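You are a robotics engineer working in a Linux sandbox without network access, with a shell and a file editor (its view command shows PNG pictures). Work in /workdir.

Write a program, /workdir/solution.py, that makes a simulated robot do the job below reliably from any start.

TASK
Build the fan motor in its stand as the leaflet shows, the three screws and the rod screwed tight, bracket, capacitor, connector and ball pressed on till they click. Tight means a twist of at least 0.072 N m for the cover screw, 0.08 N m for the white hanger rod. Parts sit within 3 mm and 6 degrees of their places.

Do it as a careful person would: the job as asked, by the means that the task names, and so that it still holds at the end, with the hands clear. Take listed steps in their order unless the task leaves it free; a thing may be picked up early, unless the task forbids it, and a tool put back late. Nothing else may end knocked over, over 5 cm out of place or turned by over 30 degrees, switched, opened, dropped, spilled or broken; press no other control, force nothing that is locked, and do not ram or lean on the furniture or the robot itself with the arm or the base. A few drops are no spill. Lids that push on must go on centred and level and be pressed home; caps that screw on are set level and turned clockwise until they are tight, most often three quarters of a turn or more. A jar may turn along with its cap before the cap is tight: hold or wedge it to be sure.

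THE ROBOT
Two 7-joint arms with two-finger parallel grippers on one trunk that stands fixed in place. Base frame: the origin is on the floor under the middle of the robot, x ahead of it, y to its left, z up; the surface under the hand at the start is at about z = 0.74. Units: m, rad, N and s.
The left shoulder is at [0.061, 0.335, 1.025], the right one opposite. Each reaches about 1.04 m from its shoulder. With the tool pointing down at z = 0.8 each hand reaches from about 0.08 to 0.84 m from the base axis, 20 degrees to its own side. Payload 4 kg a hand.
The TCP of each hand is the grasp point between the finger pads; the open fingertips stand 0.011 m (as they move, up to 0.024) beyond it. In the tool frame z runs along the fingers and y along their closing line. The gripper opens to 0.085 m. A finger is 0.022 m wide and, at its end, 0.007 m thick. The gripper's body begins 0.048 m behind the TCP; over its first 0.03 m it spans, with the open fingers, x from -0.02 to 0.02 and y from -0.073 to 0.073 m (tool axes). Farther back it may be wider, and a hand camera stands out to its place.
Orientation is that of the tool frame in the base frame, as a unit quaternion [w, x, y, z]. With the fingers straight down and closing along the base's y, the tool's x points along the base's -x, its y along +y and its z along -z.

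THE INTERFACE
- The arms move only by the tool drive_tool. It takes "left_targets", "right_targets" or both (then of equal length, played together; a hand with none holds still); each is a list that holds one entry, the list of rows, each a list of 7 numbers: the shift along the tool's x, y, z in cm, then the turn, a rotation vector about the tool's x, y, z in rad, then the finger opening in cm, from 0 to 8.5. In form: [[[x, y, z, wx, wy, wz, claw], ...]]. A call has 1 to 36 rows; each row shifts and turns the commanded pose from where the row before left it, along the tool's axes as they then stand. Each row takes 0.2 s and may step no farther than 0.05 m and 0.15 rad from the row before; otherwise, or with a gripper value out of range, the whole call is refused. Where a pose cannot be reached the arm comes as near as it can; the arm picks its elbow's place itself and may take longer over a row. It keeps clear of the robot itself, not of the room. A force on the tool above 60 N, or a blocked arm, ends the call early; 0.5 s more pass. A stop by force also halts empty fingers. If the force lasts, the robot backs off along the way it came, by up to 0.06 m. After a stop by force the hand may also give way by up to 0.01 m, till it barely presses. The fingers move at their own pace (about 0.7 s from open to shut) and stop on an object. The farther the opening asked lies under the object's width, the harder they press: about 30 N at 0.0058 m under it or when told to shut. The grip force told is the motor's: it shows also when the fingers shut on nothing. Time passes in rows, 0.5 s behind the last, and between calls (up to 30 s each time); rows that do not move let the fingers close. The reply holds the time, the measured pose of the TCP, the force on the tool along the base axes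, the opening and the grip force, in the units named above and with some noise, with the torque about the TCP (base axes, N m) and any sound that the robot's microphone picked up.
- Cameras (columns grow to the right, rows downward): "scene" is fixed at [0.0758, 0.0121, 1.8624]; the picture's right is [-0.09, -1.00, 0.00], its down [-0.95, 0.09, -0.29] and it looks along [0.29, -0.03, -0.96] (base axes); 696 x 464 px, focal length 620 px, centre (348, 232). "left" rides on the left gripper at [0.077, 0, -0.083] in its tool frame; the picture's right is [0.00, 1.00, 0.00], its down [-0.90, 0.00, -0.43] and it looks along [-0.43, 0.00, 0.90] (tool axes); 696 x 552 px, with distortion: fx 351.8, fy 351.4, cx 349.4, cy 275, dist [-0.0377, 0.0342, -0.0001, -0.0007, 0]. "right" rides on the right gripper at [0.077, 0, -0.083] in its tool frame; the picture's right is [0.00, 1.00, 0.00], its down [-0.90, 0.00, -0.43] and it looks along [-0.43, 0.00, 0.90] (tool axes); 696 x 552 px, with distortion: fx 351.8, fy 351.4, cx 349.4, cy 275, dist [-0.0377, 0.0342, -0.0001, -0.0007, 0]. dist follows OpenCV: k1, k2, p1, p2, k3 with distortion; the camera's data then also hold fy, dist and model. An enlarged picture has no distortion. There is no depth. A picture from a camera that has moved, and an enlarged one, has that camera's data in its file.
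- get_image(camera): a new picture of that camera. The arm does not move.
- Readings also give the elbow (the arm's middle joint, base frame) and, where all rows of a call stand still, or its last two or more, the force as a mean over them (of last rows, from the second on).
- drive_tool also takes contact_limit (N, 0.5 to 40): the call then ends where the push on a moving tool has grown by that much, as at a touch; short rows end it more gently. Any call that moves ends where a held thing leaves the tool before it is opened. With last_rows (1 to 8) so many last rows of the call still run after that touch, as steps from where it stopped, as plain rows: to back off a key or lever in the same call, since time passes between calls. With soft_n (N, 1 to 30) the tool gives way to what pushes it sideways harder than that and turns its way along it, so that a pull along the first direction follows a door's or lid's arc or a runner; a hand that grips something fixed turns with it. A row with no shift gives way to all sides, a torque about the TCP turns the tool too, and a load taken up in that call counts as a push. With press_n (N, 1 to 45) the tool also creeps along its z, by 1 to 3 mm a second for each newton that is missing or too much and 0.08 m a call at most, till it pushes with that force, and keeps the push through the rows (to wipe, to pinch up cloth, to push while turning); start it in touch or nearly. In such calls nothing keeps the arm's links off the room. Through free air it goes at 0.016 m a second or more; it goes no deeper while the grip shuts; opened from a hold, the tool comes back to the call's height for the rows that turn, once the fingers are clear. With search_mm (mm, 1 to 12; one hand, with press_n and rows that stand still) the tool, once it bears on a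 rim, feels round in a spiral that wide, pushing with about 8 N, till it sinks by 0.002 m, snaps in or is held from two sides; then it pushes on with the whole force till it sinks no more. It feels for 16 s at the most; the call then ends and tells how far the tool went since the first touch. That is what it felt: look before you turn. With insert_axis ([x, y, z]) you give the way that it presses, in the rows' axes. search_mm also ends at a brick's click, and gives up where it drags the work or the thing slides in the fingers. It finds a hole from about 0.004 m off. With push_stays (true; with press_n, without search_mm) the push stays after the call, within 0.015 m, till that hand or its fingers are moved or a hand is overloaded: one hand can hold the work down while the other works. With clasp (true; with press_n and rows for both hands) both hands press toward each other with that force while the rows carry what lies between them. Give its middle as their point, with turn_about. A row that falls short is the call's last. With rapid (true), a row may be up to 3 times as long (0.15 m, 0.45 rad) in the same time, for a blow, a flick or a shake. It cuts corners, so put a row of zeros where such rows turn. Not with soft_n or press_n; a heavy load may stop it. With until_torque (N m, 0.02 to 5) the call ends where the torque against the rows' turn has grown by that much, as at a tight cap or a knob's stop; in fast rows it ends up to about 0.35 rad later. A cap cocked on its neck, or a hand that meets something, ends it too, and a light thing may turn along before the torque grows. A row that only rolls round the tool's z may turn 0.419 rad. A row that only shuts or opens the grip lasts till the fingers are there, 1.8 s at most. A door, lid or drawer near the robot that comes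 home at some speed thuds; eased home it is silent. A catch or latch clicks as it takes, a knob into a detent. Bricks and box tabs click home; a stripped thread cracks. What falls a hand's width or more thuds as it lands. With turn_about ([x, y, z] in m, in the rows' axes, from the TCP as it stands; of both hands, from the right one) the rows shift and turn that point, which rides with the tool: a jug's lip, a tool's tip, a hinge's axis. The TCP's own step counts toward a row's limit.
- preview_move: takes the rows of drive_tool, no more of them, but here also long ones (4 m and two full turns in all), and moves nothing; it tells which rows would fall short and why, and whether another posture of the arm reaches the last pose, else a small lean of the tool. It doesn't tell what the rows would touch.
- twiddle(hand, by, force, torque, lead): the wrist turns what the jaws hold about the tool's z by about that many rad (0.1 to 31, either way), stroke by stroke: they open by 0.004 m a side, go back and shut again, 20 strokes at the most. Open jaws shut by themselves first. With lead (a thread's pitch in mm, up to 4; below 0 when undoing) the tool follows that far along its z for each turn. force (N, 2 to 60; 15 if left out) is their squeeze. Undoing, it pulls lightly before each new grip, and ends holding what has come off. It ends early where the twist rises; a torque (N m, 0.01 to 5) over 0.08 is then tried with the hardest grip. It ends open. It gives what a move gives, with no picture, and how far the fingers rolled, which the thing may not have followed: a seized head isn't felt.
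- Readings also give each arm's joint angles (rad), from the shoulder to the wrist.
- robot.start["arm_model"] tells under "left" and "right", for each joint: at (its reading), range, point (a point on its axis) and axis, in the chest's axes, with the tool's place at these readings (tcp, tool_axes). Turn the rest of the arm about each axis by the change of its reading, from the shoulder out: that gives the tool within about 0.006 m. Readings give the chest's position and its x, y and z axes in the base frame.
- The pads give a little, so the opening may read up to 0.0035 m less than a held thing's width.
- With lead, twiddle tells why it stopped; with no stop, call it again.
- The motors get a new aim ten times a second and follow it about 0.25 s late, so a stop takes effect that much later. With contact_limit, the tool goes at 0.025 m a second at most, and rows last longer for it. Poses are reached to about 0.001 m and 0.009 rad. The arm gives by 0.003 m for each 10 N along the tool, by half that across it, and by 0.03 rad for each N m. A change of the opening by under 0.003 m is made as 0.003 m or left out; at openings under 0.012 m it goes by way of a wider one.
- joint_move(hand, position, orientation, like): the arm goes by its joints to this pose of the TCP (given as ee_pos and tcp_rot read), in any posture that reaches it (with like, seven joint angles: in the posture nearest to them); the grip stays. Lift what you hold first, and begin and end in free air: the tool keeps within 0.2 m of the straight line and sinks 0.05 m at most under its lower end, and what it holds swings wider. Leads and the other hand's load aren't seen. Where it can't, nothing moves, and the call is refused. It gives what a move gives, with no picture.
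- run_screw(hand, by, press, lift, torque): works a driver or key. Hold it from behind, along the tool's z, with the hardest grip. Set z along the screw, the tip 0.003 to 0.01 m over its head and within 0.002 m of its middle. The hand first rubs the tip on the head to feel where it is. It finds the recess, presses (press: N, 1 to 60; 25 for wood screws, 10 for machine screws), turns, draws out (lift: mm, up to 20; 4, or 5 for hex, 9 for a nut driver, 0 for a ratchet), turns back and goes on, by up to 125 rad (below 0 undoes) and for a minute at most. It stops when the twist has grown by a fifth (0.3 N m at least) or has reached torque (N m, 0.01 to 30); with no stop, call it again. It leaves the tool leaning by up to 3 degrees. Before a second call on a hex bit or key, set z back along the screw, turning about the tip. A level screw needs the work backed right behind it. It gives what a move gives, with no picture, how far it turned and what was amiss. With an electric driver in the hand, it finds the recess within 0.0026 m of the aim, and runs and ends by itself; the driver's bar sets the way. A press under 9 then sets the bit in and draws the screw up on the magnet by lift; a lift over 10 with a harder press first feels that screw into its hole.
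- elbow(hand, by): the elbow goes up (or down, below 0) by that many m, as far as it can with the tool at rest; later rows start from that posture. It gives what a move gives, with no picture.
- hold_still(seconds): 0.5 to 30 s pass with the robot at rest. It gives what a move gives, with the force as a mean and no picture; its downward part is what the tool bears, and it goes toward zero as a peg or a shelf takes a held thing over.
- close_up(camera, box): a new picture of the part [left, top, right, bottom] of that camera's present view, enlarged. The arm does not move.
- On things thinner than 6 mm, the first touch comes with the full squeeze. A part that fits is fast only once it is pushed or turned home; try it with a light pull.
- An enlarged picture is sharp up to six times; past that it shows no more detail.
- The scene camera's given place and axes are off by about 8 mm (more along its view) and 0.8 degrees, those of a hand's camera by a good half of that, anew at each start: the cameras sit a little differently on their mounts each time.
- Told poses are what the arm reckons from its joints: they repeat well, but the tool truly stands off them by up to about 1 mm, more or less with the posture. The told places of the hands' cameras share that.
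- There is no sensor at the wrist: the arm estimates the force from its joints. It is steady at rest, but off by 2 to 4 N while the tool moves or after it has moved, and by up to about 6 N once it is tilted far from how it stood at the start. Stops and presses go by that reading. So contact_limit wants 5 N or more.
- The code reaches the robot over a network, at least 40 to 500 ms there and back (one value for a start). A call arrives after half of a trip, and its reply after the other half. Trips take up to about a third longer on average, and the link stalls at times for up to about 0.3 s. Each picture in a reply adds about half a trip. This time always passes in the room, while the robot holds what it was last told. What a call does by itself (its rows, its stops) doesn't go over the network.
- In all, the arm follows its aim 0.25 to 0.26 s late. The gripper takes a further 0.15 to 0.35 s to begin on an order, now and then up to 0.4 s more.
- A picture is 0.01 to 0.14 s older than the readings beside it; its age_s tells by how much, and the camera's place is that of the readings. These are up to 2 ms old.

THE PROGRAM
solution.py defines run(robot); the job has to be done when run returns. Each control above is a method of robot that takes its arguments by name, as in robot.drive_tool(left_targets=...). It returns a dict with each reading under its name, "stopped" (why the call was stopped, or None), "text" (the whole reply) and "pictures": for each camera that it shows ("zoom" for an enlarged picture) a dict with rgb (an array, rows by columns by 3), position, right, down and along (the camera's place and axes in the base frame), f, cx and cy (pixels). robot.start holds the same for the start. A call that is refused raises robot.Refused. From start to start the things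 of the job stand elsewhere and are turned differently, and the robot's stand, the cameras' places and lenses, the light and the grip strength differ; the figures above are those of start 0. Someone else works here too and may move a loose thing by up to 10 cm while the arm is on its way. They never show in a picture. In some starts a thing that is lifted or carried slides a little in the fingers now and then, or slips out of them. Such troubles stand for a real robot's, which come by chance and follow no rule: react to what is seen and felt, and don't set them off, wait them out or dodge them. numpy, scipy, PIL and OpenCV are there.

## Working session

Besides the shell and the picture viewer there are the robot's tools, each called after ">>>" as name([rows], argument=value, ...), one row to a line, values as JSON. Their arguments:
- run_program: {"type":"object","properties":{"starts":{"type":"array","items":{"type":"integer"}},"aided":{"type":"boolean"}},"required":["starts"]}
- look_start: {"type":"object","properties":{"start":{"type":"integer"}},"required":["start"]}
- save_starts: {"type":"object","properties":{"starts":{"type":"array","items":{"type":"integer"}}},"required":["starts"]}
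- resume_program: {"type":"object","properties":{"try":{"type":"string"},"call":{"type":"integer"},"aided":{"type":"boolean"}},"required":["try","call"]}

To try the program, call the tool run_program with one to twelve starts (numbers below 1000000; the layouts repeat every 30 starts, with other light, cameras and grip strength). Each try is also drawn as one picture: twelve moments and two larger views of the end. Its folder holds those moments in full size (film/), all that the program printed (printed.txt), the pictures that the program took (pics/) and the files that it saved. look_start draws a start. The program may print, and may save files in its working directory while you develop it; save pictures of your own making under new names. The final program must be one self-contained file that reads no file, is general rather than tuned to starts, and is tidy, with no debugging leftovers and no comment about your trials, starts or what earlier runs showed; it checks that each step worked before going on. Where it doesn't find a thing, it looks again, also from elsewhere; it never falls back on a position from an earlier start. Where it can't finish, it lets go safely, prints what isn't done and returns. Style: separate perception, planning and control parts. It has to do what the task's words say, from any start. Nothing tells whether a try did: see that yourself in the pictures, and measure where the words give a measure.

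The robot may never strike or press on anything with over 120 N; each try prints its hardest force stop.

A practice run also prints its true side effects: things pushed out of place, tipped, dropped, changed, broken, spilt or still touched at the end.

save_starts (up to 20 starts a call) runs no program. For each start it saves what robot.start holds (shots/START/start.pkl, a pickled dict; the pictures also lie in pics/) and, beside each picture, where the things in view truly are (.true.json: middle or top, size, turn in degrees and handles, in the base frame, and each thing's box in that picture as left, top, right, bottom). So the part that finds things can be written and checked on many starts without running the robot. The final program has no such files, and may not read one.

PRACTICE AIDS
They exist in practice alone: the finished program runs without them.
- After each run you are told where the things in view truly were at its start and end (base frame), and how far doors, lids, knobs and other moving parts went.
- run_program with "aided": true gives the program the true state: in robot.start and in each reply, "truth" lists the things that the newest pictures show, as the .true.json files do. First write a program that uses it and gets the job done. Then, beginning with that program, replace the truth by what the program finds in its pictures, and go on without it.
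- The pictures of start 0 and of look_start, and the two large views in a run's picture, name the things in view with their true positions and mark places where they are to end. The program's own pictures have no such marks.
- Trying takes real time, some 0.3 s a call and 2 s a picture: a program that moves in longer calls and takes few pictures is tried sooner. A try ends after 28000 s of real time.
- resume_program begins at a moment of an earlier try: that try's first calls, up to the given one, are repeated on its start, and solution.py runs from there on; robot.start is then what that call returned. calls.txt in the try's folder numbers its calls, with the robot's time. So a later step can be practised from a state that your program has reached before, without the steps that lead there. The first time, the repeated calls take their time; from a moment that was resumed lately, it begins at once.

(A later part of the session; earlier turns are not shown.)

>>> run_program(starts=[221,222,223,224,225,226,227,228,229,230,231,232], aided=false)

```text
start 221: the program ran to its end; ended at 2675 s after 1128 calls; force stops 0; side effects: none; picture: runs/046_start221/film.png
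truly, at the start (base frame, m): ball bearing middle [0.438, 0.163, 0.753], turned -90.0 degrees; rotor ring middle [0.503, 0.383, 0.755], turned -90.0 degrees; wound stator middle [0.653, 0.383, 0.802], turned -90.0 degrees; brass spacer middle [0.438, 0.298, 0.753], turned -90.0 degrees; ball bearing middle [0.396, 0.391, 0.751], turned -81.0 degrees; upper motor cover middle [0.617, 0.218, 0.766], turned -90.0 degrees; black collar middle [0.439, -0.256, 0.757], turned 0.0 degrees; white bell cover middle [0.663, -0.178, 0.783], turned -90.0 degrees; cover screw middle [0.438, -0.148, 0.758], turned -90.0 degrees; cover screw middle [0.481, -0.129, 0.751], turned 65.0 degrees; cover screw middle [0.549, -0.231, 0.751], turned 55.0 degrees; clip bracket middle [0.563, -0.168, 0.755], turned -90.0 degrees; black box capacitor middle [0.43, -0.103, 0.753], turned 90.0 degrees; blue connector middle [0.622, -0.269, 0.757], turned 112.0 degrees; white hanger rod middle [0.678, -0.283, 0.807], turned -90.0 degrees; black hanger ball middle [0.7, -0.383, 0.759], turned -150.0 degrees
truly, at the end (base frame, m): ball bearing middle [0.569, 0.007, 0.763], turned -6.0 degrees; rotor ring middle [0.569, 0.006, 0.781], turned -30.0 degrees; wound stator middle [0.569, 0.007, 0.812], turned -30.0 degrees; brass spacer middle [0.569, 0.007, 0.798], turned -30.0 degrees; ball bearing middle [0.569, 0.007, 0.808], turned -43.0 degrees; upper motor cover middle [0.578, 0.007, 0.799], turned -90.0 degrees; black collar middle [0.569, 0.006, 0.823], turned -121.0 degrees; white bell cover middle [0.569, 0.007, 0.859], turned -170.0 degrees; cover screw middle [0.647, 0.007, 0.786], turned -32.0 degrees; cover screw middle [0.53, -0.061, 0.786], turned 41.0 degrees; cover screw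 middle [0.529, 0.074, 0.786], turned 121.0 degrees; clip bracket middle [0.569, 0.007, 0.839], turned -90.0 degrees; black box capacitor middle [0.569, 0.033, 0.848], turned -90.0 degrees; blue connector middle [0.569, -0.019, 0.844], turned 90.0 degrees; white hanger rod middle [0.569, 0.007, 0.905], turned -149.0 degrees; black hanger ball middle [0.569, 0.007, 0.958], turned 150.0 degrees

start 222: the program ran to its end; ended at 2363 s after 1151 calls; force stops 0; side effects: none; picture: runs/046_start222/film.png
truly, at the start (base frame, m): ball bearing middle [0.388, 0.163, 0.753], turned -90.0 degrees; rotor ring middle [0.453, 0.383, 0.755], turned -90.0 degrees; wound stator middle [0.672, 0.41, 0.8], turned -156.0 degrees; brass spacer middle [0.428, 0.482, 0.745], turned 2.0 degrees; ball bearing middle [0.388, 0.233, 0.753], turned -90.0 degrees; upper motor cover middle [0.567, 0.218, 0.766], turned -90.0 degrees; black collar middle [0.388, -0.309, 0.757], turned -22.0 degrees; white bell cover middle [0.613, -0.178, 0.783], turned -90.0 degrees; cover screw middle [0.388, -0.148, 0.758], turned -90.0 degrees; cover screw middle [0.364, -0.362, 0.752], turned -137.0 degrees; cover screw middle [0.405, -0.254, 0.752], turned -57.0 degrees; clip bracket middle [0.513, -0.168, 0.755], turned -90.0 degrees; black box capacitor middle [0.525, -0.244, 0.756], turned 31.0 degrees; blue connector middle [0.638, -0.372, 0.757], turned -116.0 degrees; white hanger rod middle [0.628, -0.283, 0.807], turned -90.0 degrees; black hanger ball middle [0.576, -0.399, 0.759], turned -70.0 degrees
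truly, at the end (base frame, m): ball bearing middle [0.518, 0.008, 0.808], turned -5.0 degrees; rotor ring middle [0.518, 0.008, 0.781], turned -30.0 degrees; wound stator middle [0.519, 0.008, 0.812], turned -115.0 degrees; brass spacer middle [0.519, 0.008, 0.798], turned -37.0 degrees; ball bearing middle [0.519, 0.008, 0.763], turned -33.0 degrees; upper motor cover middle [0.528, 0.008, 0.799], turned -90.0 degrees; white bell cover middle [0.519, 0.008, 0.859], turned -150.0 degrees; cover screw middle [0.596, 0.008, 0.786], turned -24.0 degrees; cover screw middle [0.479, 0.075, 0.786], turned 113.0 degrees; cover screw middle [0.479, -0.06, 0.786], turned 64.0 degrees; clip bracket middle [0.519, 0.008, 0.839], turned -90.0 degrees; black box capacitor middle [0.519, 0.034, 0.848], turned -90.0 degrees; blue connector middle [0.519, -0.018, 0.844], turned 90.0 degrees; white hanger rod middle [0.519, 0.008, 0.905], turned -100.0 degrees; black hanger ball middle [0.519, 0.008, 0.958], turned -110.0 degrees; yellow screwdriver middle [0.446, -0.252, 0.768], turned 90.0 degrees
rod: the right hand was stopped: stopped in row 6 (right hand): the held thing left the tool; the commanded pose is now the measured one

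start 223: the program ran to its end; ended at 2559 s after 1077 calls; force stops 0; side effects: none; picture: runs/046_start223/film.png
truly, at the start (base frame, m): ball bearing middle [0.438, 0.213, 0.753], turned -90.0 degrees; rotor ring middle [0.503, 0.433, 0.755], turned -90.0 degrees; wound stator middle [0.653, 0.433, 0.802], turned -90.0 degrees; brass spacer middle [0.438, 0.348, 0.753], turned -90.0 degrees; ball bearing middle [0.388, 0.436, 0.75], turned -10.0 degrees; upper motor cover middle [0.617, 0.268, 0.766], turned -90.0 degrees; black collar middle [0.442, -0.256, 0.757], turned 166.0 degrees; white bell cover middle [0.663, -0.128, 0.783], turned -90.0 degrees; cover screw middle [0.438, -0.098, 0.758], turned -90.0 degrees; cover screw middle [0.417, -0.213, 0.752], turned 0.0 degrees; cover screw middle [0.427, -0.291, 0.752], turned 153.0 degrees; clip bracket middle [0.563, -0.118, 0.755], turned -90.0 degrees; black box capacitor middle [0.563, -0.198, 0.761], turned -90.0 degrees; blue connector middle [0.595, -0.316, 0.757], turned -65.0 degrees; white hanger rod middle [0.678, -0.233, 0.807], turned -90.0 degrees; black hanger ball middle [0.672, -0.363, 0.759], turned 139.0 degrees
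truly, at the end (base frame, m): ball bearing middle [0.567, 0.058, 0.763], turned -87.0 degrees; rotor ring middle [0.568, 0.057, 0.781], turned -70.0 degrees; wound stator middle [0.567, 0.058, 0.812], turned -50.0 degrees; brass spacer middle [0.567, 0.058, 0.798], turned -30.0 degrees; upper motor cover middle [0.577, 0.057, 0.799], turned -90.0 degrees; white bell cover middle [0.567, 0.058, 0.859], turned -110.0 degrees; cover screw middle [0.645, 0.057, 0.786], turned 71.0 degrees; clip bracket middle [0.567, 0.058, 0.839], turned -90.0 degrees; black box capacitor middle [0.567, 0.084, 0.848], turned 90.0 degrees; white hanger rod middle [0.567, 0.058, 0.905], turned -150.0 degrees; black hanger ball middle [0.567, 0.058, 0.958], turned 58.0 degrees; yellow screwdriver middle [0.496, -0.202, 0.768], turned 90.0 degrees; motor parts board middle [0.563, 0.348, 0.75], turned -90.0 degrees
lower bearing: the bearing has moved
lower bearing: the bearing was not where it had been seen
screw 2: the right hand was stopped: stopped in row 4 (right hand): the held thing left the tool; the commanded pose is now the measured one

start 224: the program ran to its end; ended at 6238 s after 3451 calls; force stops 0; side effects: none; picture: runs/046_start224/film.png
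truly, at the start (base frame, m): ball bearing middle [0.388, 0.213, 0.753], turned -90.0 degrees; rotor ring middle [0.453, 0.433, 0.755], turned -90.0 degrees; wound stator middle [0.684, 0.458, 0.792], turned -57.0 degrees; brass spacer middle [0.364, 0.408, 0.753], turned 119.0 degrees; ball bearing middle [0.498, 0.53, 0.75], turned -103.0 degrees; upper motor cover middle [0.567, 0.268, 0.766], turned -90.0 degrees; black collar middle [0.369, -0.069, 0.757], turned 93.0 degrees; white bell cover middle [0.667, -0.331, 0.783], turned 71.0 degrees; cover screw middle [0.544, -0.134, 0.751], turned -15.0 degrees; cover screw middle [0.481, -0.209, 0.751], turned -167.0 degrees; cover screw middle [0.489, -0.112, 0.751], turned 164.0 degrees; clip bracket middle [0.394, -0.282, 0.755], turned 86.0 degrees; black box capacitor middle [0.546, -0.094, 0.756], turned 142.0 degrees; blue connector middle [0.575, -0.223, 0.757], turned 104.0 degrees; white hanger rod middle [0.628, -0.233, 0.807], turned -90.0 degrees; black hanger ball middle [0.53, -0.33, 0.759], turned 25.0 degrees
truly, at the end (base frame, m): ball bearing middle [0.519, 0.056, 0.763], turned -38.0 degrees; rotor ring middle [0.519, 0.056, 0.781], turned -70.0 degrees; wound stator middle [0.519, 0.056, 0.812], turned -36.0 degrees; brass spacer middle [0.519, 0.056, 0.798], turned 143.0 degrees; ball bearing middle [0.519, 0.056, 0.808], turned -125.0 degrees; upper motor cover middle [0.528, 0.056, 0.799], turned -90.0 degrees; black collar middle [0.519, 0.056, 0.823], turned 174.0 degrees; white bell cover middle [0.667, -0.331, 0.783], turned 71.0 degrees; cover screw middle [0.48, -0.011, 0.786], turned 63.0 degrees; cover screw middle [0.48, 0.124, 0.786], turned -87.0 degrees; cover screw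 middle [0.597, 0.056, 0.786], turned -5.0 degrees; clip bracket middle [0.519, 0.056, 0.839], turned 68.0 degrees; black box capacitor middle [0.529, 0.079, 0.854], turned -113.0 degrees; blue connector middle [0.575, -0.223, 0.757], turned 104.0 degrees; white hanger rod middle [0.628, -0.233, 0.807], turned -90.0 degrees; black hanger ball middle [0.53, -0.33, 0.759], turned 25.0 degrees
screw 2: the right hand was stopped: stopped in row 4 (right hand): the held thing left the tool; the commanded pose is now the measured one
bracket: the right hand was stopped: stopped in row 5 (right hand): the held thing left the tool; the commanded pose is now the measured one
capacitor: the capacitor does not go in
capacitor: the capacitor does not go in
capacitor: the capacitor does not go in
capacitor: the capacitor does not go in
capacitor: the capacitor does not go in
capacitor: the capacitor does not go in
capacitor: the capacitor does not go in
capacitor: the capacitor does not go in
capacitor: the capacitor does not go in
capacitor: the capacitor does not go in
capacitor: the capacitor does not go in
capacitor: the capacitor does not go in
capacitor: the capacitor does not go in
capacitor: the capacitor does not go in
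capacitor: the capacitor does not go in
capacitor: the capacitor does not go in
giving up at the capacitor; not done: capacitor, connector, rod, bell, ball

start 225: the program ran to its end; ended at 6697 s after 3213 calls; force stops 0; side effects: none; picture: runs/046_start225/film.png
truly, at the start (base frame, m): ball bearing middle [0.438, 0.313, 0.753], turned -90.0 degrees; rotor ring middle [0.503, 0.533, 0.755], turned -90.0 degrees; wound stator middle [0.721, 0.552, 0.8], turned 150.0 degrees; brass spacer middle [0.406, 0.531, 0.753], turned -153.0 degrees; ball bearing middle [0.438, 0.383, 0.753], turned -90.0 degrees; upper motor cover middle [0.617, 0.368, 0.766], turned -90.0 degrees; black collar middle [0.438, -0.133, 0.757], turned -90.0 degrees; white bell cover middle [0.663, -0.028, 0.783], turned -90.0 degrees; cover screw middle [0.438, 0.002, 0.758], turned -90.0 degrees; cover screw middle [0.448, -0.104, 0.752], turned -106.0 degrees; cover screw middle [0.561, 0.027, 0.752], turned 61.0 degrees; clip bracket middle [0.423, -0.198, 0.755], turned -137.0 degrees; black box capacitor middle [0.569, -0.053, 0.756], turned -132.0 degrees; blue connector middle [0.604, -0.137, 0.757], turned -122.0 degrees; white hanger rod middle [0.678, -0.133, 0.807], turned -90.0 degrees; black hanger ball middle [0.543, -0.257, 0.759], turned -44.0 degrees
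truly, at the end (base frame, m): ball bearing middle [0.569, 0.158, 0.763], turned -33.0 degrees; rotor ring middle [0.569, 0.158, 0.781], turned -51.0 degrees; wound stator middle [0.569, 0.158, 0.812], turned 176.0 degrees; brass spacer middle [0.569, 0.158, 0.798], turned -145.0 degrees; ball bearing middle [0.569, 0.158, 0.808], turned -48.0 degrees; upper motor cover middle [0.578, 0.158, 0.799], turned -90.0 degrees; black collar middle [0.569, 0.158, 0.823], turned -66.0 degrees; white bell cover middle [0.663, -0.028, 0.783], turned -90.0 degrees; cover screw middle [0.647, 0.158, 0.786], turned 65.0 degrees; cover screw middle [0.53, 0.225, 0.786], turned 94.0 degrees; cover screw middle [0.53, 0.09, 0.786], turned -166.0 degrees; clip bracket middle [0.569, 0.158, 0.839], turned 75.0 degrees; black box capacitor middle [0.576, 0.183, 0.854], turned 76.0 degrees; blue connector middle [0.604, -0.137, 0.757], turned -122.0 degrees; white hanger rod middle [0.678, -0.133, 0.807], turned -90.0 degrees; black hanger ball middle [0.543, -0.257, 0.759], turned -44.0 degrees
screw 2: the right hand was stopped: stopped in row 5 (right hand): the held thing left the tool; the commanded pose is now the measured one
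screw 2: the right hand was stopped: stopped in row 8 (right hand): the held thing left the tool; the commanded pose is now the measured one
screw 2: the right hand was stopped: stopped in row 4 (right hand): the held thing left the tool; the commanded pose is now the measured one
screw 3: the right hand was stopped: stopped in row 4 (right hand): the held thing left the tool; the commanded pose is now the measured one
screw 3: the right hand was stopped: stopped in row 4 (right hand): the held thing left the tool; the commanded pose is now the measured one
collar: the left hand was stopped: stopped in row 9 (left hand): the held thing left the tool; the commanded pose is now the measured one
bracket: the left hand was stopped: stopped in row 9 (left hand): the held thing left the tool; the commanded pose is now the measured one
capacitor: the right hand was stopped: stopped in row 1 (right hand): the held thing left the tool; the commanded pose is now the measured one
capacitor: the capacitor does not go in
capacitor: the capacitor does not go in
capacitor: the right hand was stopped: stopped in row 4 (right hand): the held thing left the tool; the commanded pose is now the measured one
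capacitor: the capacitor does not go in
capacitor: the capacitor does not go in
capacitor: the capacitor does not go in
capacitor: the capacitor does not go in
capacitor: the capacitor does not go in
capacitor: the capacitor cannot be put in as it is held
capacitor: the capacitor does not go in
capacitor: the capacitor does not go in
capacitor: the capacitor does not go in
capacitor: the capacitor does not go in
capacitor: the right hand was stopped: stopped in row 5 (right hand): the held thing left the tool; the commanded pose is now the measured one
capacitor: the capacitor does not go in
giving up at the capacitor; not done: capacitor, connector, rod, bell, ball

start 226: the program ran to its end; ended at 2497 s after 1159 calls; force stops 0; side effects: none; picture: runs/046_start226/film.png
truly, at the start (base frame, m): ball bearing middle [0.295, 0.476, 0.751], turned -157.0 degrees; rotor ring middle [0.403, 0.483, 0.755], turned -90.0 degrees; wound stator middle [0.638, 0.517, 0.792], turned 49.0 degrees; brass spacer middle [0.338, 0.398, 0.753], turned -90.0 degrees; ball bearing middle [0.338, 0.333, 0.753], turned -90.0 degrees; upper motor cover middle [0.517, 0.318, 0.766], turned -90.0 degrees; black collar middle [0.336, -0.163, 0.757], turned -156.0 degrees; white bell cover middle [0.563, -0.078, 0.783], turned -90.0 degrees; cover screw middle [0.335, -0.261, 0.752], turned -10.0 degrees; cover screw middle [0.35, -0.019, 0.752], turned 166.0 degrees; clip bracket middle [0.463, -0.068, 0.755], turned -90.0 degrees; black box capacitor middle [0.443, -0.138, 0.756], turned -103.0 degrees; blue connector middle [0.583, -0.285, 0.757], turned 18.0 degrees; white hanger rod middle [0.578, -0.183, 0.807], turned -90.0 degrees; black hanger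 ball middle [0.508, -0.24, 0.759], turned -8.0 degrees; motor parts board middle [0.463, 0.398, 0.75], turned -90.0 degrees
truly, at the end (base frame, m): ball bearing middle [0.467, 0.107, 0.808], turned -101.0 degrees; rotor ring middle [0.468, 0.107, 0.781], turned -49.0 degrees; wound stator middle [0.467, 0.107, 0.812], turned 88.0 degrees; brass spacer middle [0.467, 0.106, 0.798], turned -53.0 degrees; ball bearing middle [0.468, 0.107, 0.763], turned -30.0 degrees; upper motor cover middle [0.476, 0.107, 0.799], turned -90.0 degrees; white bell cover middle [0.468, 0.107, 0.859], turned -170.0 degrees; cover screw middle [0.429, 0.174, 0.786], turned 27.0 degrees; cover screw middle [0.429, 0.039, 0.786], turned -2.0 degrees; clip bracket middle [0.467, 0.107, 0.839], turned -90.0 degrees; white hanger rod middle [0.467, 0.107, 0.905], turned -148.0 degrees; black hanger ball middle [0.467, 0.107, 0.958], turned -67.0 degrees; yellow screwdriver middle [0.396, -0.152, 0.768], turned 90.0 degrees; motor parts board middle [0.463, 0.398, 0.75], turned -90.0 degrees; hanger parts board middle [0.463, -0.183, 0.752], turned -90.0 degrees
screw 2: the screw has moved
screw 2: the screw was not where it had been seen
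collar: the collar is not on its seat
capacitor: the right hand was stopped: stopped in row 22 (right hand): the held thing left the tool; the commanded pose is now the measured one

start 227: the program ran to its end; ended at 2526 s after 1094 calls; force stops 0; side effects: none; picture: runs/046_start227/film.png
truly, at the start (base frame, m): ball bearing middle [0.488, 0.263, 0.753], turned -90.0 degrees; rotor ring middle [0.553, 0.483, 0.755], turned -90.0 degrees; wound stator middle [0.703, 0.483, 0.802], turned -90.0 degrees; brass spacer middle [0.686, 0.583, 0.745], turned 133.0 degrees; ball bearing middle [0.488, 0.333, 0.753], turned -90.0 degrees; upper motor cover middle [0.667, 0.318, 0.766], turned -90.0 degrees; black collar middle [0.486, -0.23, 0.757], turned -147.0 degrees; white bell cover middle [0.713, -0.078, 0.783], turned -90.0 degrees; cover screw middle [0.469, -0.151, 0.752], turned -169.0 degrees; cover screw middle [0.524, -0.029, 0.751], turned 79.0 degrees; cover screw middle [0.485, -0.016, 0.751], turned 48.0 degrees; clip bracket middle [0.613, -0.068, 0.755], turned -90.0 degrees; black box capacitor middle [0.613, -0.148, 0.761], turned -90.0 degrees; blue connector middle [0.739, -0.297, 0.757], turned -7.0 degrees; white hanger rod middle [0.728, -0.183, 0.807], turned -90.0 degrees; black hanger ball middle [0.7, -0.238, 0.759], turned 103.0 degrees
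truly, at the end (base frame, m): ball bearing middle [0.619, 0.108, 0.763], turned -32.0 degrees; rotor ring middle [0.619, 0.108, 0.781], turned -50.0 degrees; wound stator middle [0.618, 0.108, 0.812], turned -49.0 degrees; brass spacer middle [0.619, 0.108, 0.798], turned 99.0 degrees; ball bearing middle [0.618, 0.108, 0.808], turned -26.0 degrees; upper motor cover middle [0.628, 0.108, 0.799], turned -90.0 degrees; white bell cover middle [0.619, 0.109, 0.859], turned -70.0 degrees; cover screw middle [0.58, 0.175, 0.786], turned 45.0 degrees; cover screw middle [0.697, 0.108, 0.786], turned -10.0 degrees; cover screw middle [0.58, 0.04, 0.786], turned 174.0 degrees; clip bracket middle [0.618, 0.108, 0.839], turned -90.0 degrees; black box capacitor middle [0.618, 0.134, 0.848], turned 91.0 degrees; white hanger rod middle [0.618, 0.109, 0.905], turned -111.0 degrees; black hanger ball middle [0.618, 0.109, 0.958], turned 63.0 degrees; yellow screwdriver middle [0.547, -0.153, 0.768], turned 90.0 degrees
screw 2: the right hand was stopped: stopped in row 4 (right hand): the held thing left the tool; the commanded pose is now the measured one

start 228: the program ran to its end; ended at 2308 s after 1092 calls; force stops 0; side effects: none; picture: runs/046_start228/film.png
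truly, at the start (base frame, m): ball bearing middle [0.388, 0.313, 0.753], turned -90.0 degrees; rotor ring middle [0.453, 0.533, 0.755], turned -90.0 degrees; wound stator middle [0.681, 0.543, 0.797], turned 143.0 degrees; brass spacer middle [0.502, 0.631, 0.745], turned 75.0 degrees; ball bearing middle [0.388, 0.383, 0.753], turned -90.0 degrees; upper motor cover middle [0.567, 0.368, 0.766], turned -90.0 degrees; black collar middle [0.379, -0.21, 0.757], turned 148.0 degrees; white bell cover middle [0.613, -0.028, 0.783], turned -90.0 degrees; cover screw middle [0.395, -0.142, 0.752], turned -30.0 degrees; cover screw middle [0.377, -0.165, 0.752], turned -13.0 degrees; cover screw middle [0.419, -0.234, 0.752], turned -48.0 degrees; clip bracket middle [0.513, -0.018, 0.755], turned -90.0 degrees; black box capacitor middle [0.513, -0.098, 0.761], turned -90.0 degrees; blue connector middle [0.517, -0.232, 0.757], turned 114.0 degrees; white hanger rod middle [0.628, -0.133, 0.807], turned -90.0 degrees; black hanger ball middle [0.58, -0.264, 0.759], turned -177.0 degrees
truly, at the end (base frame, m): ball bearing middle [0.516, 0.156, 0.763], turned -28.0 degrees; rotor ring middle [0.516, 0.156, 0.781], turned -48.0 degrees; wound stator middle [0.516, 0.157, 0.812], turned -173.0 degrees; ball bearing middle [0.516, 0.157, 0.808], turned -47.0 degrees; upper motor cover middle [0.525, 0.157, 0.799], turned -89.0 degrees; white bell cover middle [0.517, 0.157, 0.859], turned -10.0 degrees; cover screw middle [0.478, 0.089, 0.786], turned 52.0 degrees; cover screw middle [0.595, 0.157, 0.786], turned 6.0 degrees; clip bracket middle [0.516, 0.157, 0.839], turned -91.0 degrees; black box capacitor middle [0.517, 0.183, 0.848], turned 90.0 degrees; white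 hanger rod middle [0.516, 0.157, 0.905], turned 172.0 degrees; black hanger ball middle [0.516, 0.157, 0.958], turned 60.0 degrees; yellow screwdriver middle [0.445, -0.102, 0.768], turned 90.0 degrees; motor parts board middle [0.513, 0.448, 0.75], turned -90.0 degrees; hanger parts board middle [0.513, -0.133, 0.752], turned -90.0 degrees

start 229: the program ran to its end; ended at 2569 s after 1079 calls; force stops 0; side effects: none; picture: runs/046_start229/film.png
truly, at the start (base frame, m): ball bearing middle [0.438, 0.263, 0.753], turned -90.0 degrees; rotor ring middle [0.503, 0.483, 0.755], turned -90.0 degrees; wound stator middle [0.738, 0.481, 0.796], turned 95.0 degrees; brass spacer middle [0.396, 0.467, 0.75], turned 126.0 degrees; ball bearing middle [0.438, 0.333, 0.753], turned -90.0 degrees; upper motor cover middle [0.617, 0.318, 0.766], turned -90.0 degrees; black collar middle [0.476, -0.287, 0.757], turned -3.0 degrees; white bell cover middle [0.663, -0.078, 0.783], turned -90.0 degrees; cover screw middle [0.456, -0.244, 0.751], turned -133.0 degrees; cover screw middle [0.431, -0.241, 0.751], turned -121.0 degrees; cover screw middle [0.479, -0.022, 0.751], turned 151.0 degrees; clip bracket middle [0.563, -0.068, 0.755], turned -90.0 degrees; black box capacitor middle [0.563, -0.148, 0.761], turned -90.0 degrees; blue connector middle [0.617, -0.163, 0.757], turned 50.0 degrees; white hanger rod middle [0.678, -0.183, 0.807], turned -90.0 degrees; black hanger ball middle [0.588, -0.243, 0.759], turned 100.0 degrees
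truly, at the end (base frame, m): ball bearing middle [0.569, 0.108, 0.763], turned -33.0 degrees; rotor ring middle [0.569, 0.107, 0.781], turned -69.0 degrees; wound stator middle [0.569, 0.108, 0.812], turned 112.0 degrees; brass spacer middle [0.569, 0.107, 0.798], turned 158.0 degrees; ball bearing middle [0.569, 0.107, 0.808], turned -23.0 degrees; upper motor cover middle [0.578, 0.107, 0.799], turned -90.0 degrees; white bell cover middle [0.569, 0.107, 0.859], turned -72.0 degrees; cover screw middle [0.53, 0.04, 0.786], turned 86.0 degrees; cover screw middle [0.53, 0.175, 0.786], turned 122.0 degrees; cover screw middle [0.647, 0.108, 0.786], turned 8.0 degrees; clip bracket middle [0.569, 0.108, 0.839], turned -91.0 degrees; black box capacitor middle [0.569, 0.134, 0.848], turned 90.0 degrees; blue connector middle [0.568, 0.082, 0.844], turned 88.0 degrees; white hanger rod middle [0.569, 0.108, 0.905], turned -111.0 degrees; black hanger ball middle [0.569, 0.108, 0.958], turned 118.0 degrees; yellow screwdriver middle [0.496, -0.152, 0.768], turned 90.0 degrees

start 230: the program ran to its end; ended at 3082 s after 1313 calls; force stops 0; side effects: none; picture: runs/046_start230/film.png
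truly, at the start (base frame, m): ball bearing middle [0.388, 0.163, 0.753], turned -90.0 degrees; rotor ring middle [0.453, 0.383, 0.755], turned -90.0 degrees; wound stator middle [0.603, 0.383, 0.802], turned -90.0 degrees; brass spacer middle [0.388, 0.298, 0.753], turned -90.0 degrees; ball bearing middle [0.388, 0.233, 0.753], turned -90.0 degrees; upper motor cover middle [0.567, 0.218, 0.766], turned -90.0 degrees; black collar middle [0.365, -0.303, 0.757], turned -25.0 degrees; white bell cover middle [0.613, -0.178, 0.783], turned -90.0 degrees; cover screw middle [0.388, -0.148, 0.758], turned -90.0 degrees; cover screw middle [0.404, -0.344, 0.752], turned -153.0 degrees; cover screw middle [0.409, -0.302, 0.752], turned 65.0 degrees; clip bracket middle [0.513, -0.168, 0.755], turned -90.0 degrees; black box capacitor middle [0.398, -0.248, 0.756], turned 80.0 degrees; blue connector middle [0.652, -0.356, 0.757], turned -5.0 degrees; white hanger rod middle [0.628, -0.283, 0.807], turned -90.0 degrees; black hanger ball middle [0.527, -0.363, 0.759], turned 105.0 degrees
truly, at the end (base frame, m): ball bearing middle [0.518, 0.008, 0.763], turned -8.0 degrees; rotor ring middle [0.518, 0.007, 0.781], turned -31.0 degrees; wound stator middle [0.519, 0.008, 0.812], turned -34.0 degrees; brass spacer middle [0.519, 0.008, 0.798], turned -32.0 degrees; ball bearing middle [0.518, 0.008, 0.808], turned -31.0 degrees; upper motor cover middle [0.527, 0.008, 0.799], turned -91.0 degrees; white bell cover middle [0.519, 0.008, 0.859], turned -150.0 degrees; cover screw middle [0.596, 0.007, 0.786], turned -23.0 degrees; cover screw middle [0.479, 0.075, 0.786], turned 103.0 degrees; clip bracket middle [0.519, 0.008, 0.839], turned -90.0 degrees; black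 box capacitor middle [0.519, 0.034, 0.848], turned -90.0 degrees; blue connector middle [0.518, -0.018, 0.844], turned -91.0 degrees; white hanger rod middle [0.519, 0.008, 0.905], turned -143.0 degrees; black hanger ball middle [0.519, 0.008, 0.958], turned 46.0 degrees; yellow screwdriver middle [0.447, -0.254, 0.768], turned 91.0 degrees; motor parts board middle [0.513, 0.298, 0.75], turned -90.0 degrees
screw 2: the screw 2 does not go in
screw 3: the screw was not where it had been seen
screw 3: the right hand was stopped: stopped in row 4 (right hand): the held thing left the tool; the commanded pose is now the measured one
screw 3: the right hand was stopped: stopped in row 4 (right hand): the held thing left the tool; the commanded pose is now the measured one

start 231: the program ran to its end; ended at 2499 s after 1243 calls; force stops 0; side effects: none; picture: runs/046_start231/film.png
truly, at the start (base frame, m): ball bearing middle [0.438, 0.163, 0.753], turned -90.0 degrees; rotor ring middle [0.503, 0.383, 0.755], turned -90.0 degrees; wound stator middle [0.731, 0.395, 0.792], turned -153.0 degrees; brass spacer middle [0.438, 0.298, 0.753], turned -90.0 degrees; ball bearing middle [0.438, 0.233, 0.753], turned -90.0 degrees; upper motor cover middle [0.617, 0.218, 0.766], turned -90.0 degrees; black collar middle [0.414, -0.372, 0.757], turned 28.0 degrees; white bell cover middle [0.663, -0.178, 0.783], turned -90.0 degrees; cover screw middle [0.433, -0.333, 0.752], turned 90.0 degrees; cover screw middle [0.438, -0.183, 0.758], turned -90.0 degrees; cover screw middle [0.454, -0.388, 0.752], turned -157.0 degrees; clip bracket middle [0.563, -0.168, 0.755], turned -90.0 degrees; black box capacitor middle [0.563, -0.248, 0.761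], turned -90.0 degrees; blue connector middle [0.579, -0.359, 0.757], turned -54.0 degrees; white hanger rod middle [0.678, -0.283, 0.807], turned -90.0 degrees; black hanger ball middle [0.513, -0.402, 0.759], turned -172.0 degrees
truly, at the end (base frame, m): ball bearing middle [0.568, 0.006, 0.763], turned -9.0 degrees; rotor ring middle [0.568, 0.005, 0.781], turned -31.0 degrees; wound stator middle [0.568, 0.006, 0.812], turned -94.0 degrees; brass spacer middle [0.568, 0.006, 0.798], turned -15.0 degrees; ball bearing middle [0.568, 0.006, 0.808], turned -45.0 degrees; upper motor cover middle [0.577, 0.006, 0.799], turned -90.0 degrees; white bell cover middle [0.569, 0.006, 0.859], turned -149.0 degrees; cover screw middle [0.529, -0.061, 0.786], turned 60.0 degrees; cover screw middle [0.646, 0.006, 0.786], turned 155.0 degrees; cover screw middle [0.529, 0.074, 0.786], turned 121.0 degrees; clip bracket middle [0.568, 0.006, 0.839], turned -90.0 degrees; black box capacitor middle [0.568, 0.032, 0.848], turned 90.0 degrees; blue connector middle [0.568, -0.02, 0.844], turned -91.0 degrees; white hanger rod middle [0.568, 0.006, 0.905], turned -150.0 degrees; black hanger ball middle [0.568, 0.006, 0.958], turned 147.0 degrees; yellow screwdriver middle [0.496, -0.252, 0.768], turned 90.0 degrees
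spacer: the spacer has slipped from the fingers
upper bearing: the left hand was stopped: stopped in row 5 (left hand): the held thing left the tool; the commanded pose is now the measured one
screw 1: the screw 1 cannot be put in as it is held
screw 3: the right hand was stopped: stopped in row 4 (right hand): the held thing left the tool; the commanded pose is now the measured one
screw 3: the right hand was stopped: stopped in row 4 (right hand): the held thing left the tool; the commanded pose is now the measured one
screw 3: the right hand was stopped: stopped in row 1 (right hand): the held thing left the tool; the commanded pose is now the measured one
screw 3: the screw has moved
screw 3: the screw was not where it had been seen
screw 3: the right hand was stopped: stopped in row 4 (right hand): the held thing left the tool; the commanded pose is now the measured one
bell: the right hand was stopped: stopped in row 5 (right hand): the held thing left the tool; the commanded pose is now the measured one
bell: the right hand was stopped: stopped in row 5 (right hand): the held thing left the tool; the commanded pose is now the measured one

start 232: the program ran to its end; ended at 2754 s after 1142 calls; force stops 0; side effects: none; picture: runs/046_start232/film.png
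truly, at the start (base frame, m): ball bearing middle [0.438, 0.163, 0.753], turned -90.0 degrees; rotor ring middle [0.503, 0.383, 0.755], turned -90.0 degrees; wound stator middle [0.653, 0.383, 0.802], turned -90.0 degrees; brass spacer middle [0.58, 0.482, 0.745], turned -93.0 degrees; ball bearing middle [0.409, 0.397, 0.753], turned 180.0 degrees; upper motor cover middle [0.617, 0.218, 0.766], turned -90.0 degrees; black collar middle [0.423, -0.333, 0.757], turned 56.0 degrees; white bell cover middle [0.663, -0.178, 0.783], turned -90.0 degrees; cover screw middle [0.423, -0.286, 0.752], turned -68.0 degrees; cover screw middle [0.447, -0.286, 0.752], turned -79.0 degrees; cover screw middle [0.579, -0.259, 0.752], turned 48.0 degrees; clip bracket middle [0.563, -0.168, 0.755], turned -90.0 degrees; black box capacitor middle [0.443, -0.252, 0.756], turned 71.0 degrees; blue connector middle [0.645, -0.388, 0.757], turned 30.0 degrees; white hanger rod middle [0.678, -0.283, 0.807], turned -90.0 degrees; black hanger ball middle [0.58, -0.402, 0.759], turned 83.0 degrees
truly, at the end (base frame, m): ball bearing middle [0.568, 0.007, 0.763], turned -7.0 degrees; rotor ring middle [0.568, 0.006, 0.781], turned -30.0 degrees; wound stator middle [0.568, 0.007, 0.812], turned -30.0 degrees; brass spacer middle [0.568, 0.007, 0.798], turned -131.0 degrees; ball bearing middle [0.567, 0.007, 0.808], turned -137.0 degrees; upper motor cover middle [0.577, 0.006, 0.799], turned -90.0 degrees; white bell cover middle [0.568, 0.007, 0.859], turned -150.0 degrees; cover screw middle [0.529, 0.074, 0.786], turned 97.0 degrees; cover screw middle [0.529, -0.061, 0.786], turned 44.0 degrees; cover screw middle [0.646, 0.007, 0.786], turned 66.0 degrees; clip bracket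 middle [0.568, 0.007, 0.839], turned -90.0 degrees; black box capacitor middle [0.568, 0.033, 0.848], turned -90.0 degrees; blue connector middle [0.568, -0.019, 0.844], turned -91.0 degrees; white hanger rod middle [0.568, 0.007, 0.905], turned -152.0 degrees; black hanger ball middle [0.568, 0.007, 0.958], turned 68.0 degrees; yellow screwdriver middle [0.496, -0.252, 0.768], turned 90.0 degrees
screw 1: the right hand was stopped: stopped in row 1 (right hand): the held thing left the tool; the commanded pose is now the measured one
ball: the right hand was stopped: stopped in row 5 (right hand): the held thing left the tool; the commanded pose is now the measured one
```

```bash
cd /workdir; grep -n -A16 "^BRACKET = " src/c_parts.py; grep -n "BRACKET" src/*.py; cat dev/raw.py; for s in 224 225; do ls runs/046_start$s/pics | wc -l; grep -n -i -c twiddle runs/046_start$s/calls.txt; grep -i twiddle runs/046_start$s/calls.txt | tail -1; done; ls runs/046_start224/pics | sed -n '400,412p'
```

```text
85:BRACKET = Shape(
86-    'bracket', [Block((-20, 20), (-38, 38), (0, 3)), tube(7.5, 11, 0, 14)] + pocket(17, 35, 17.6)
87-    + pocket(-17.5, -35, 14.6),
88-    edges=[circle(10.8, 14), circle(8.05, 14), frame((-19.7, 19.7), (-38, 38), 3.4), frame((-17.6, 17.6), (17, 35), 9),
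89-           frame((-14.6, 14.6), (-35, -17.5), 9), frame((-19.7, 19.7), (-38, 38), 0), circle(7.8, 0)],
90-    paints=[('lime', True, spots([-15, 15], [-10, 0, 10], [3])), ('lime', True, spots([-8, 8], [-26, 26], [3])),
91-            ('lime', False, band(3, 48))],
92-    underside=[('lime', True, spots([-15, 15], [-32, -16, 0, 16, 32], [0])), ('lime', False, band(0, 48))],
93-    turns=1, lies=[Pose(), lying(X, 180, 7, 7)], leans=12)
94-
95-CAPACITOR = Shape(
96-    'capacitor', [Block((-17, 17), (-8, 8), (0, 26))],
97-    edges=[box_edges(16.8, 7.8, 0.3, 25.6)],
98-    paints=[('black', True, spots([-14, -7, 0, 7, 14], [-5, 5], [26]))]
99-    + [('black', False, spots([x], [0], [8, 13, 18])) for x in (-25, 25)],
100-    underside=[('black', True, spots([-14, -7, 0, 7, 14], [-5, 5], [0])), ('black', False, band(13, 28))],
101-    turns=2, lies=[Pose(), lying(X, 90, 8, 13), lying(X, 180, 13, 13), lying(Y, 90, 17, 13)], leans=20)
src/c_parts.py:85:BRACKET = Shape(
src/e_planning.py:296:    BRACKET: [Hold(21.6, (4.5, 7), bearings=[k + j for k in ACROSS_X for j in (0, -15, 15, -30, 30)])],
src/e_planning.py:323:    BRACKET: [Hold(39.4, (8,), (0, y), bearings=ACROSS_X, leans=40) for y in (-28, 28)],
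src/e_planning.py:338:    (BRACKET, UPRIGHT): [Hold(39.4, (1.5,), (0, y), bearings=ACROSS_X) for y in (0, -25, 25)],
src/e_planning.py:339:    (BRACKET, OVERTURNED): [Hold(39.4, (8,), bearings=ACROSS_X, shifts=(0, -12, 12))],
src/e_planning.py:574:          COLLAR: (17.5, 18), BRACKET: (25, 3), CAPACITOR: (0, 26), CONNECTOR: (0, 18), ROD: (0, 118), BALL: (20, 22)}
src/e_planning.py:679:        Step('bracket', BRACKET, 'stator', (0, 0, 72), 104, 4, 12, 'snap'),
src/g_job.py:515:        if thing.shape in (UPPER_COVER, BRACKET):
# raw.py RUN from to ncol scale : montage of the raw enlarged pictures between two calls
exec(open('/workdir/dev/lib.py').read())
run,a,b,n,s=sys.argv[1],int(sys.argv[2]),int(sys.argv[3]),int(sys.argv[4]),float(sys.argv[5])
ims=[]
for c,f in sorted(picfiles(run).items()):
    if a<=c<=b:
        im=cv2.resize(cv2.imread(f+'.png'),None,fx=s,fy=s,interpolation=cv2.INTER_AREA); cv2.putText(im,str(c),(4,20),0,0.7,(0,255,255),2); ims.append(im)
while len(ims)%n: ims.append(ims[0]*0)
cv2.imwrite('/tmp/m.png',np.vstack([np.hstack(ims[i:i+n]) for i in range(0,len(ims),n)])); print(len(ims))
1268
3
751 1618.3 s twiddle
1190
3
885 2036.2 s twiddle
1836_zoom.png
1843_zoom.json
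1843_zoom.png
1846_zoom.json
1846_zoom.png
1853_zoom.json
1853_zoom.png
1856_zoom.json
1856_zoom.png
185_zoom.json
185_zoom.png
1863_zoom.json
1863_zoom.png
```

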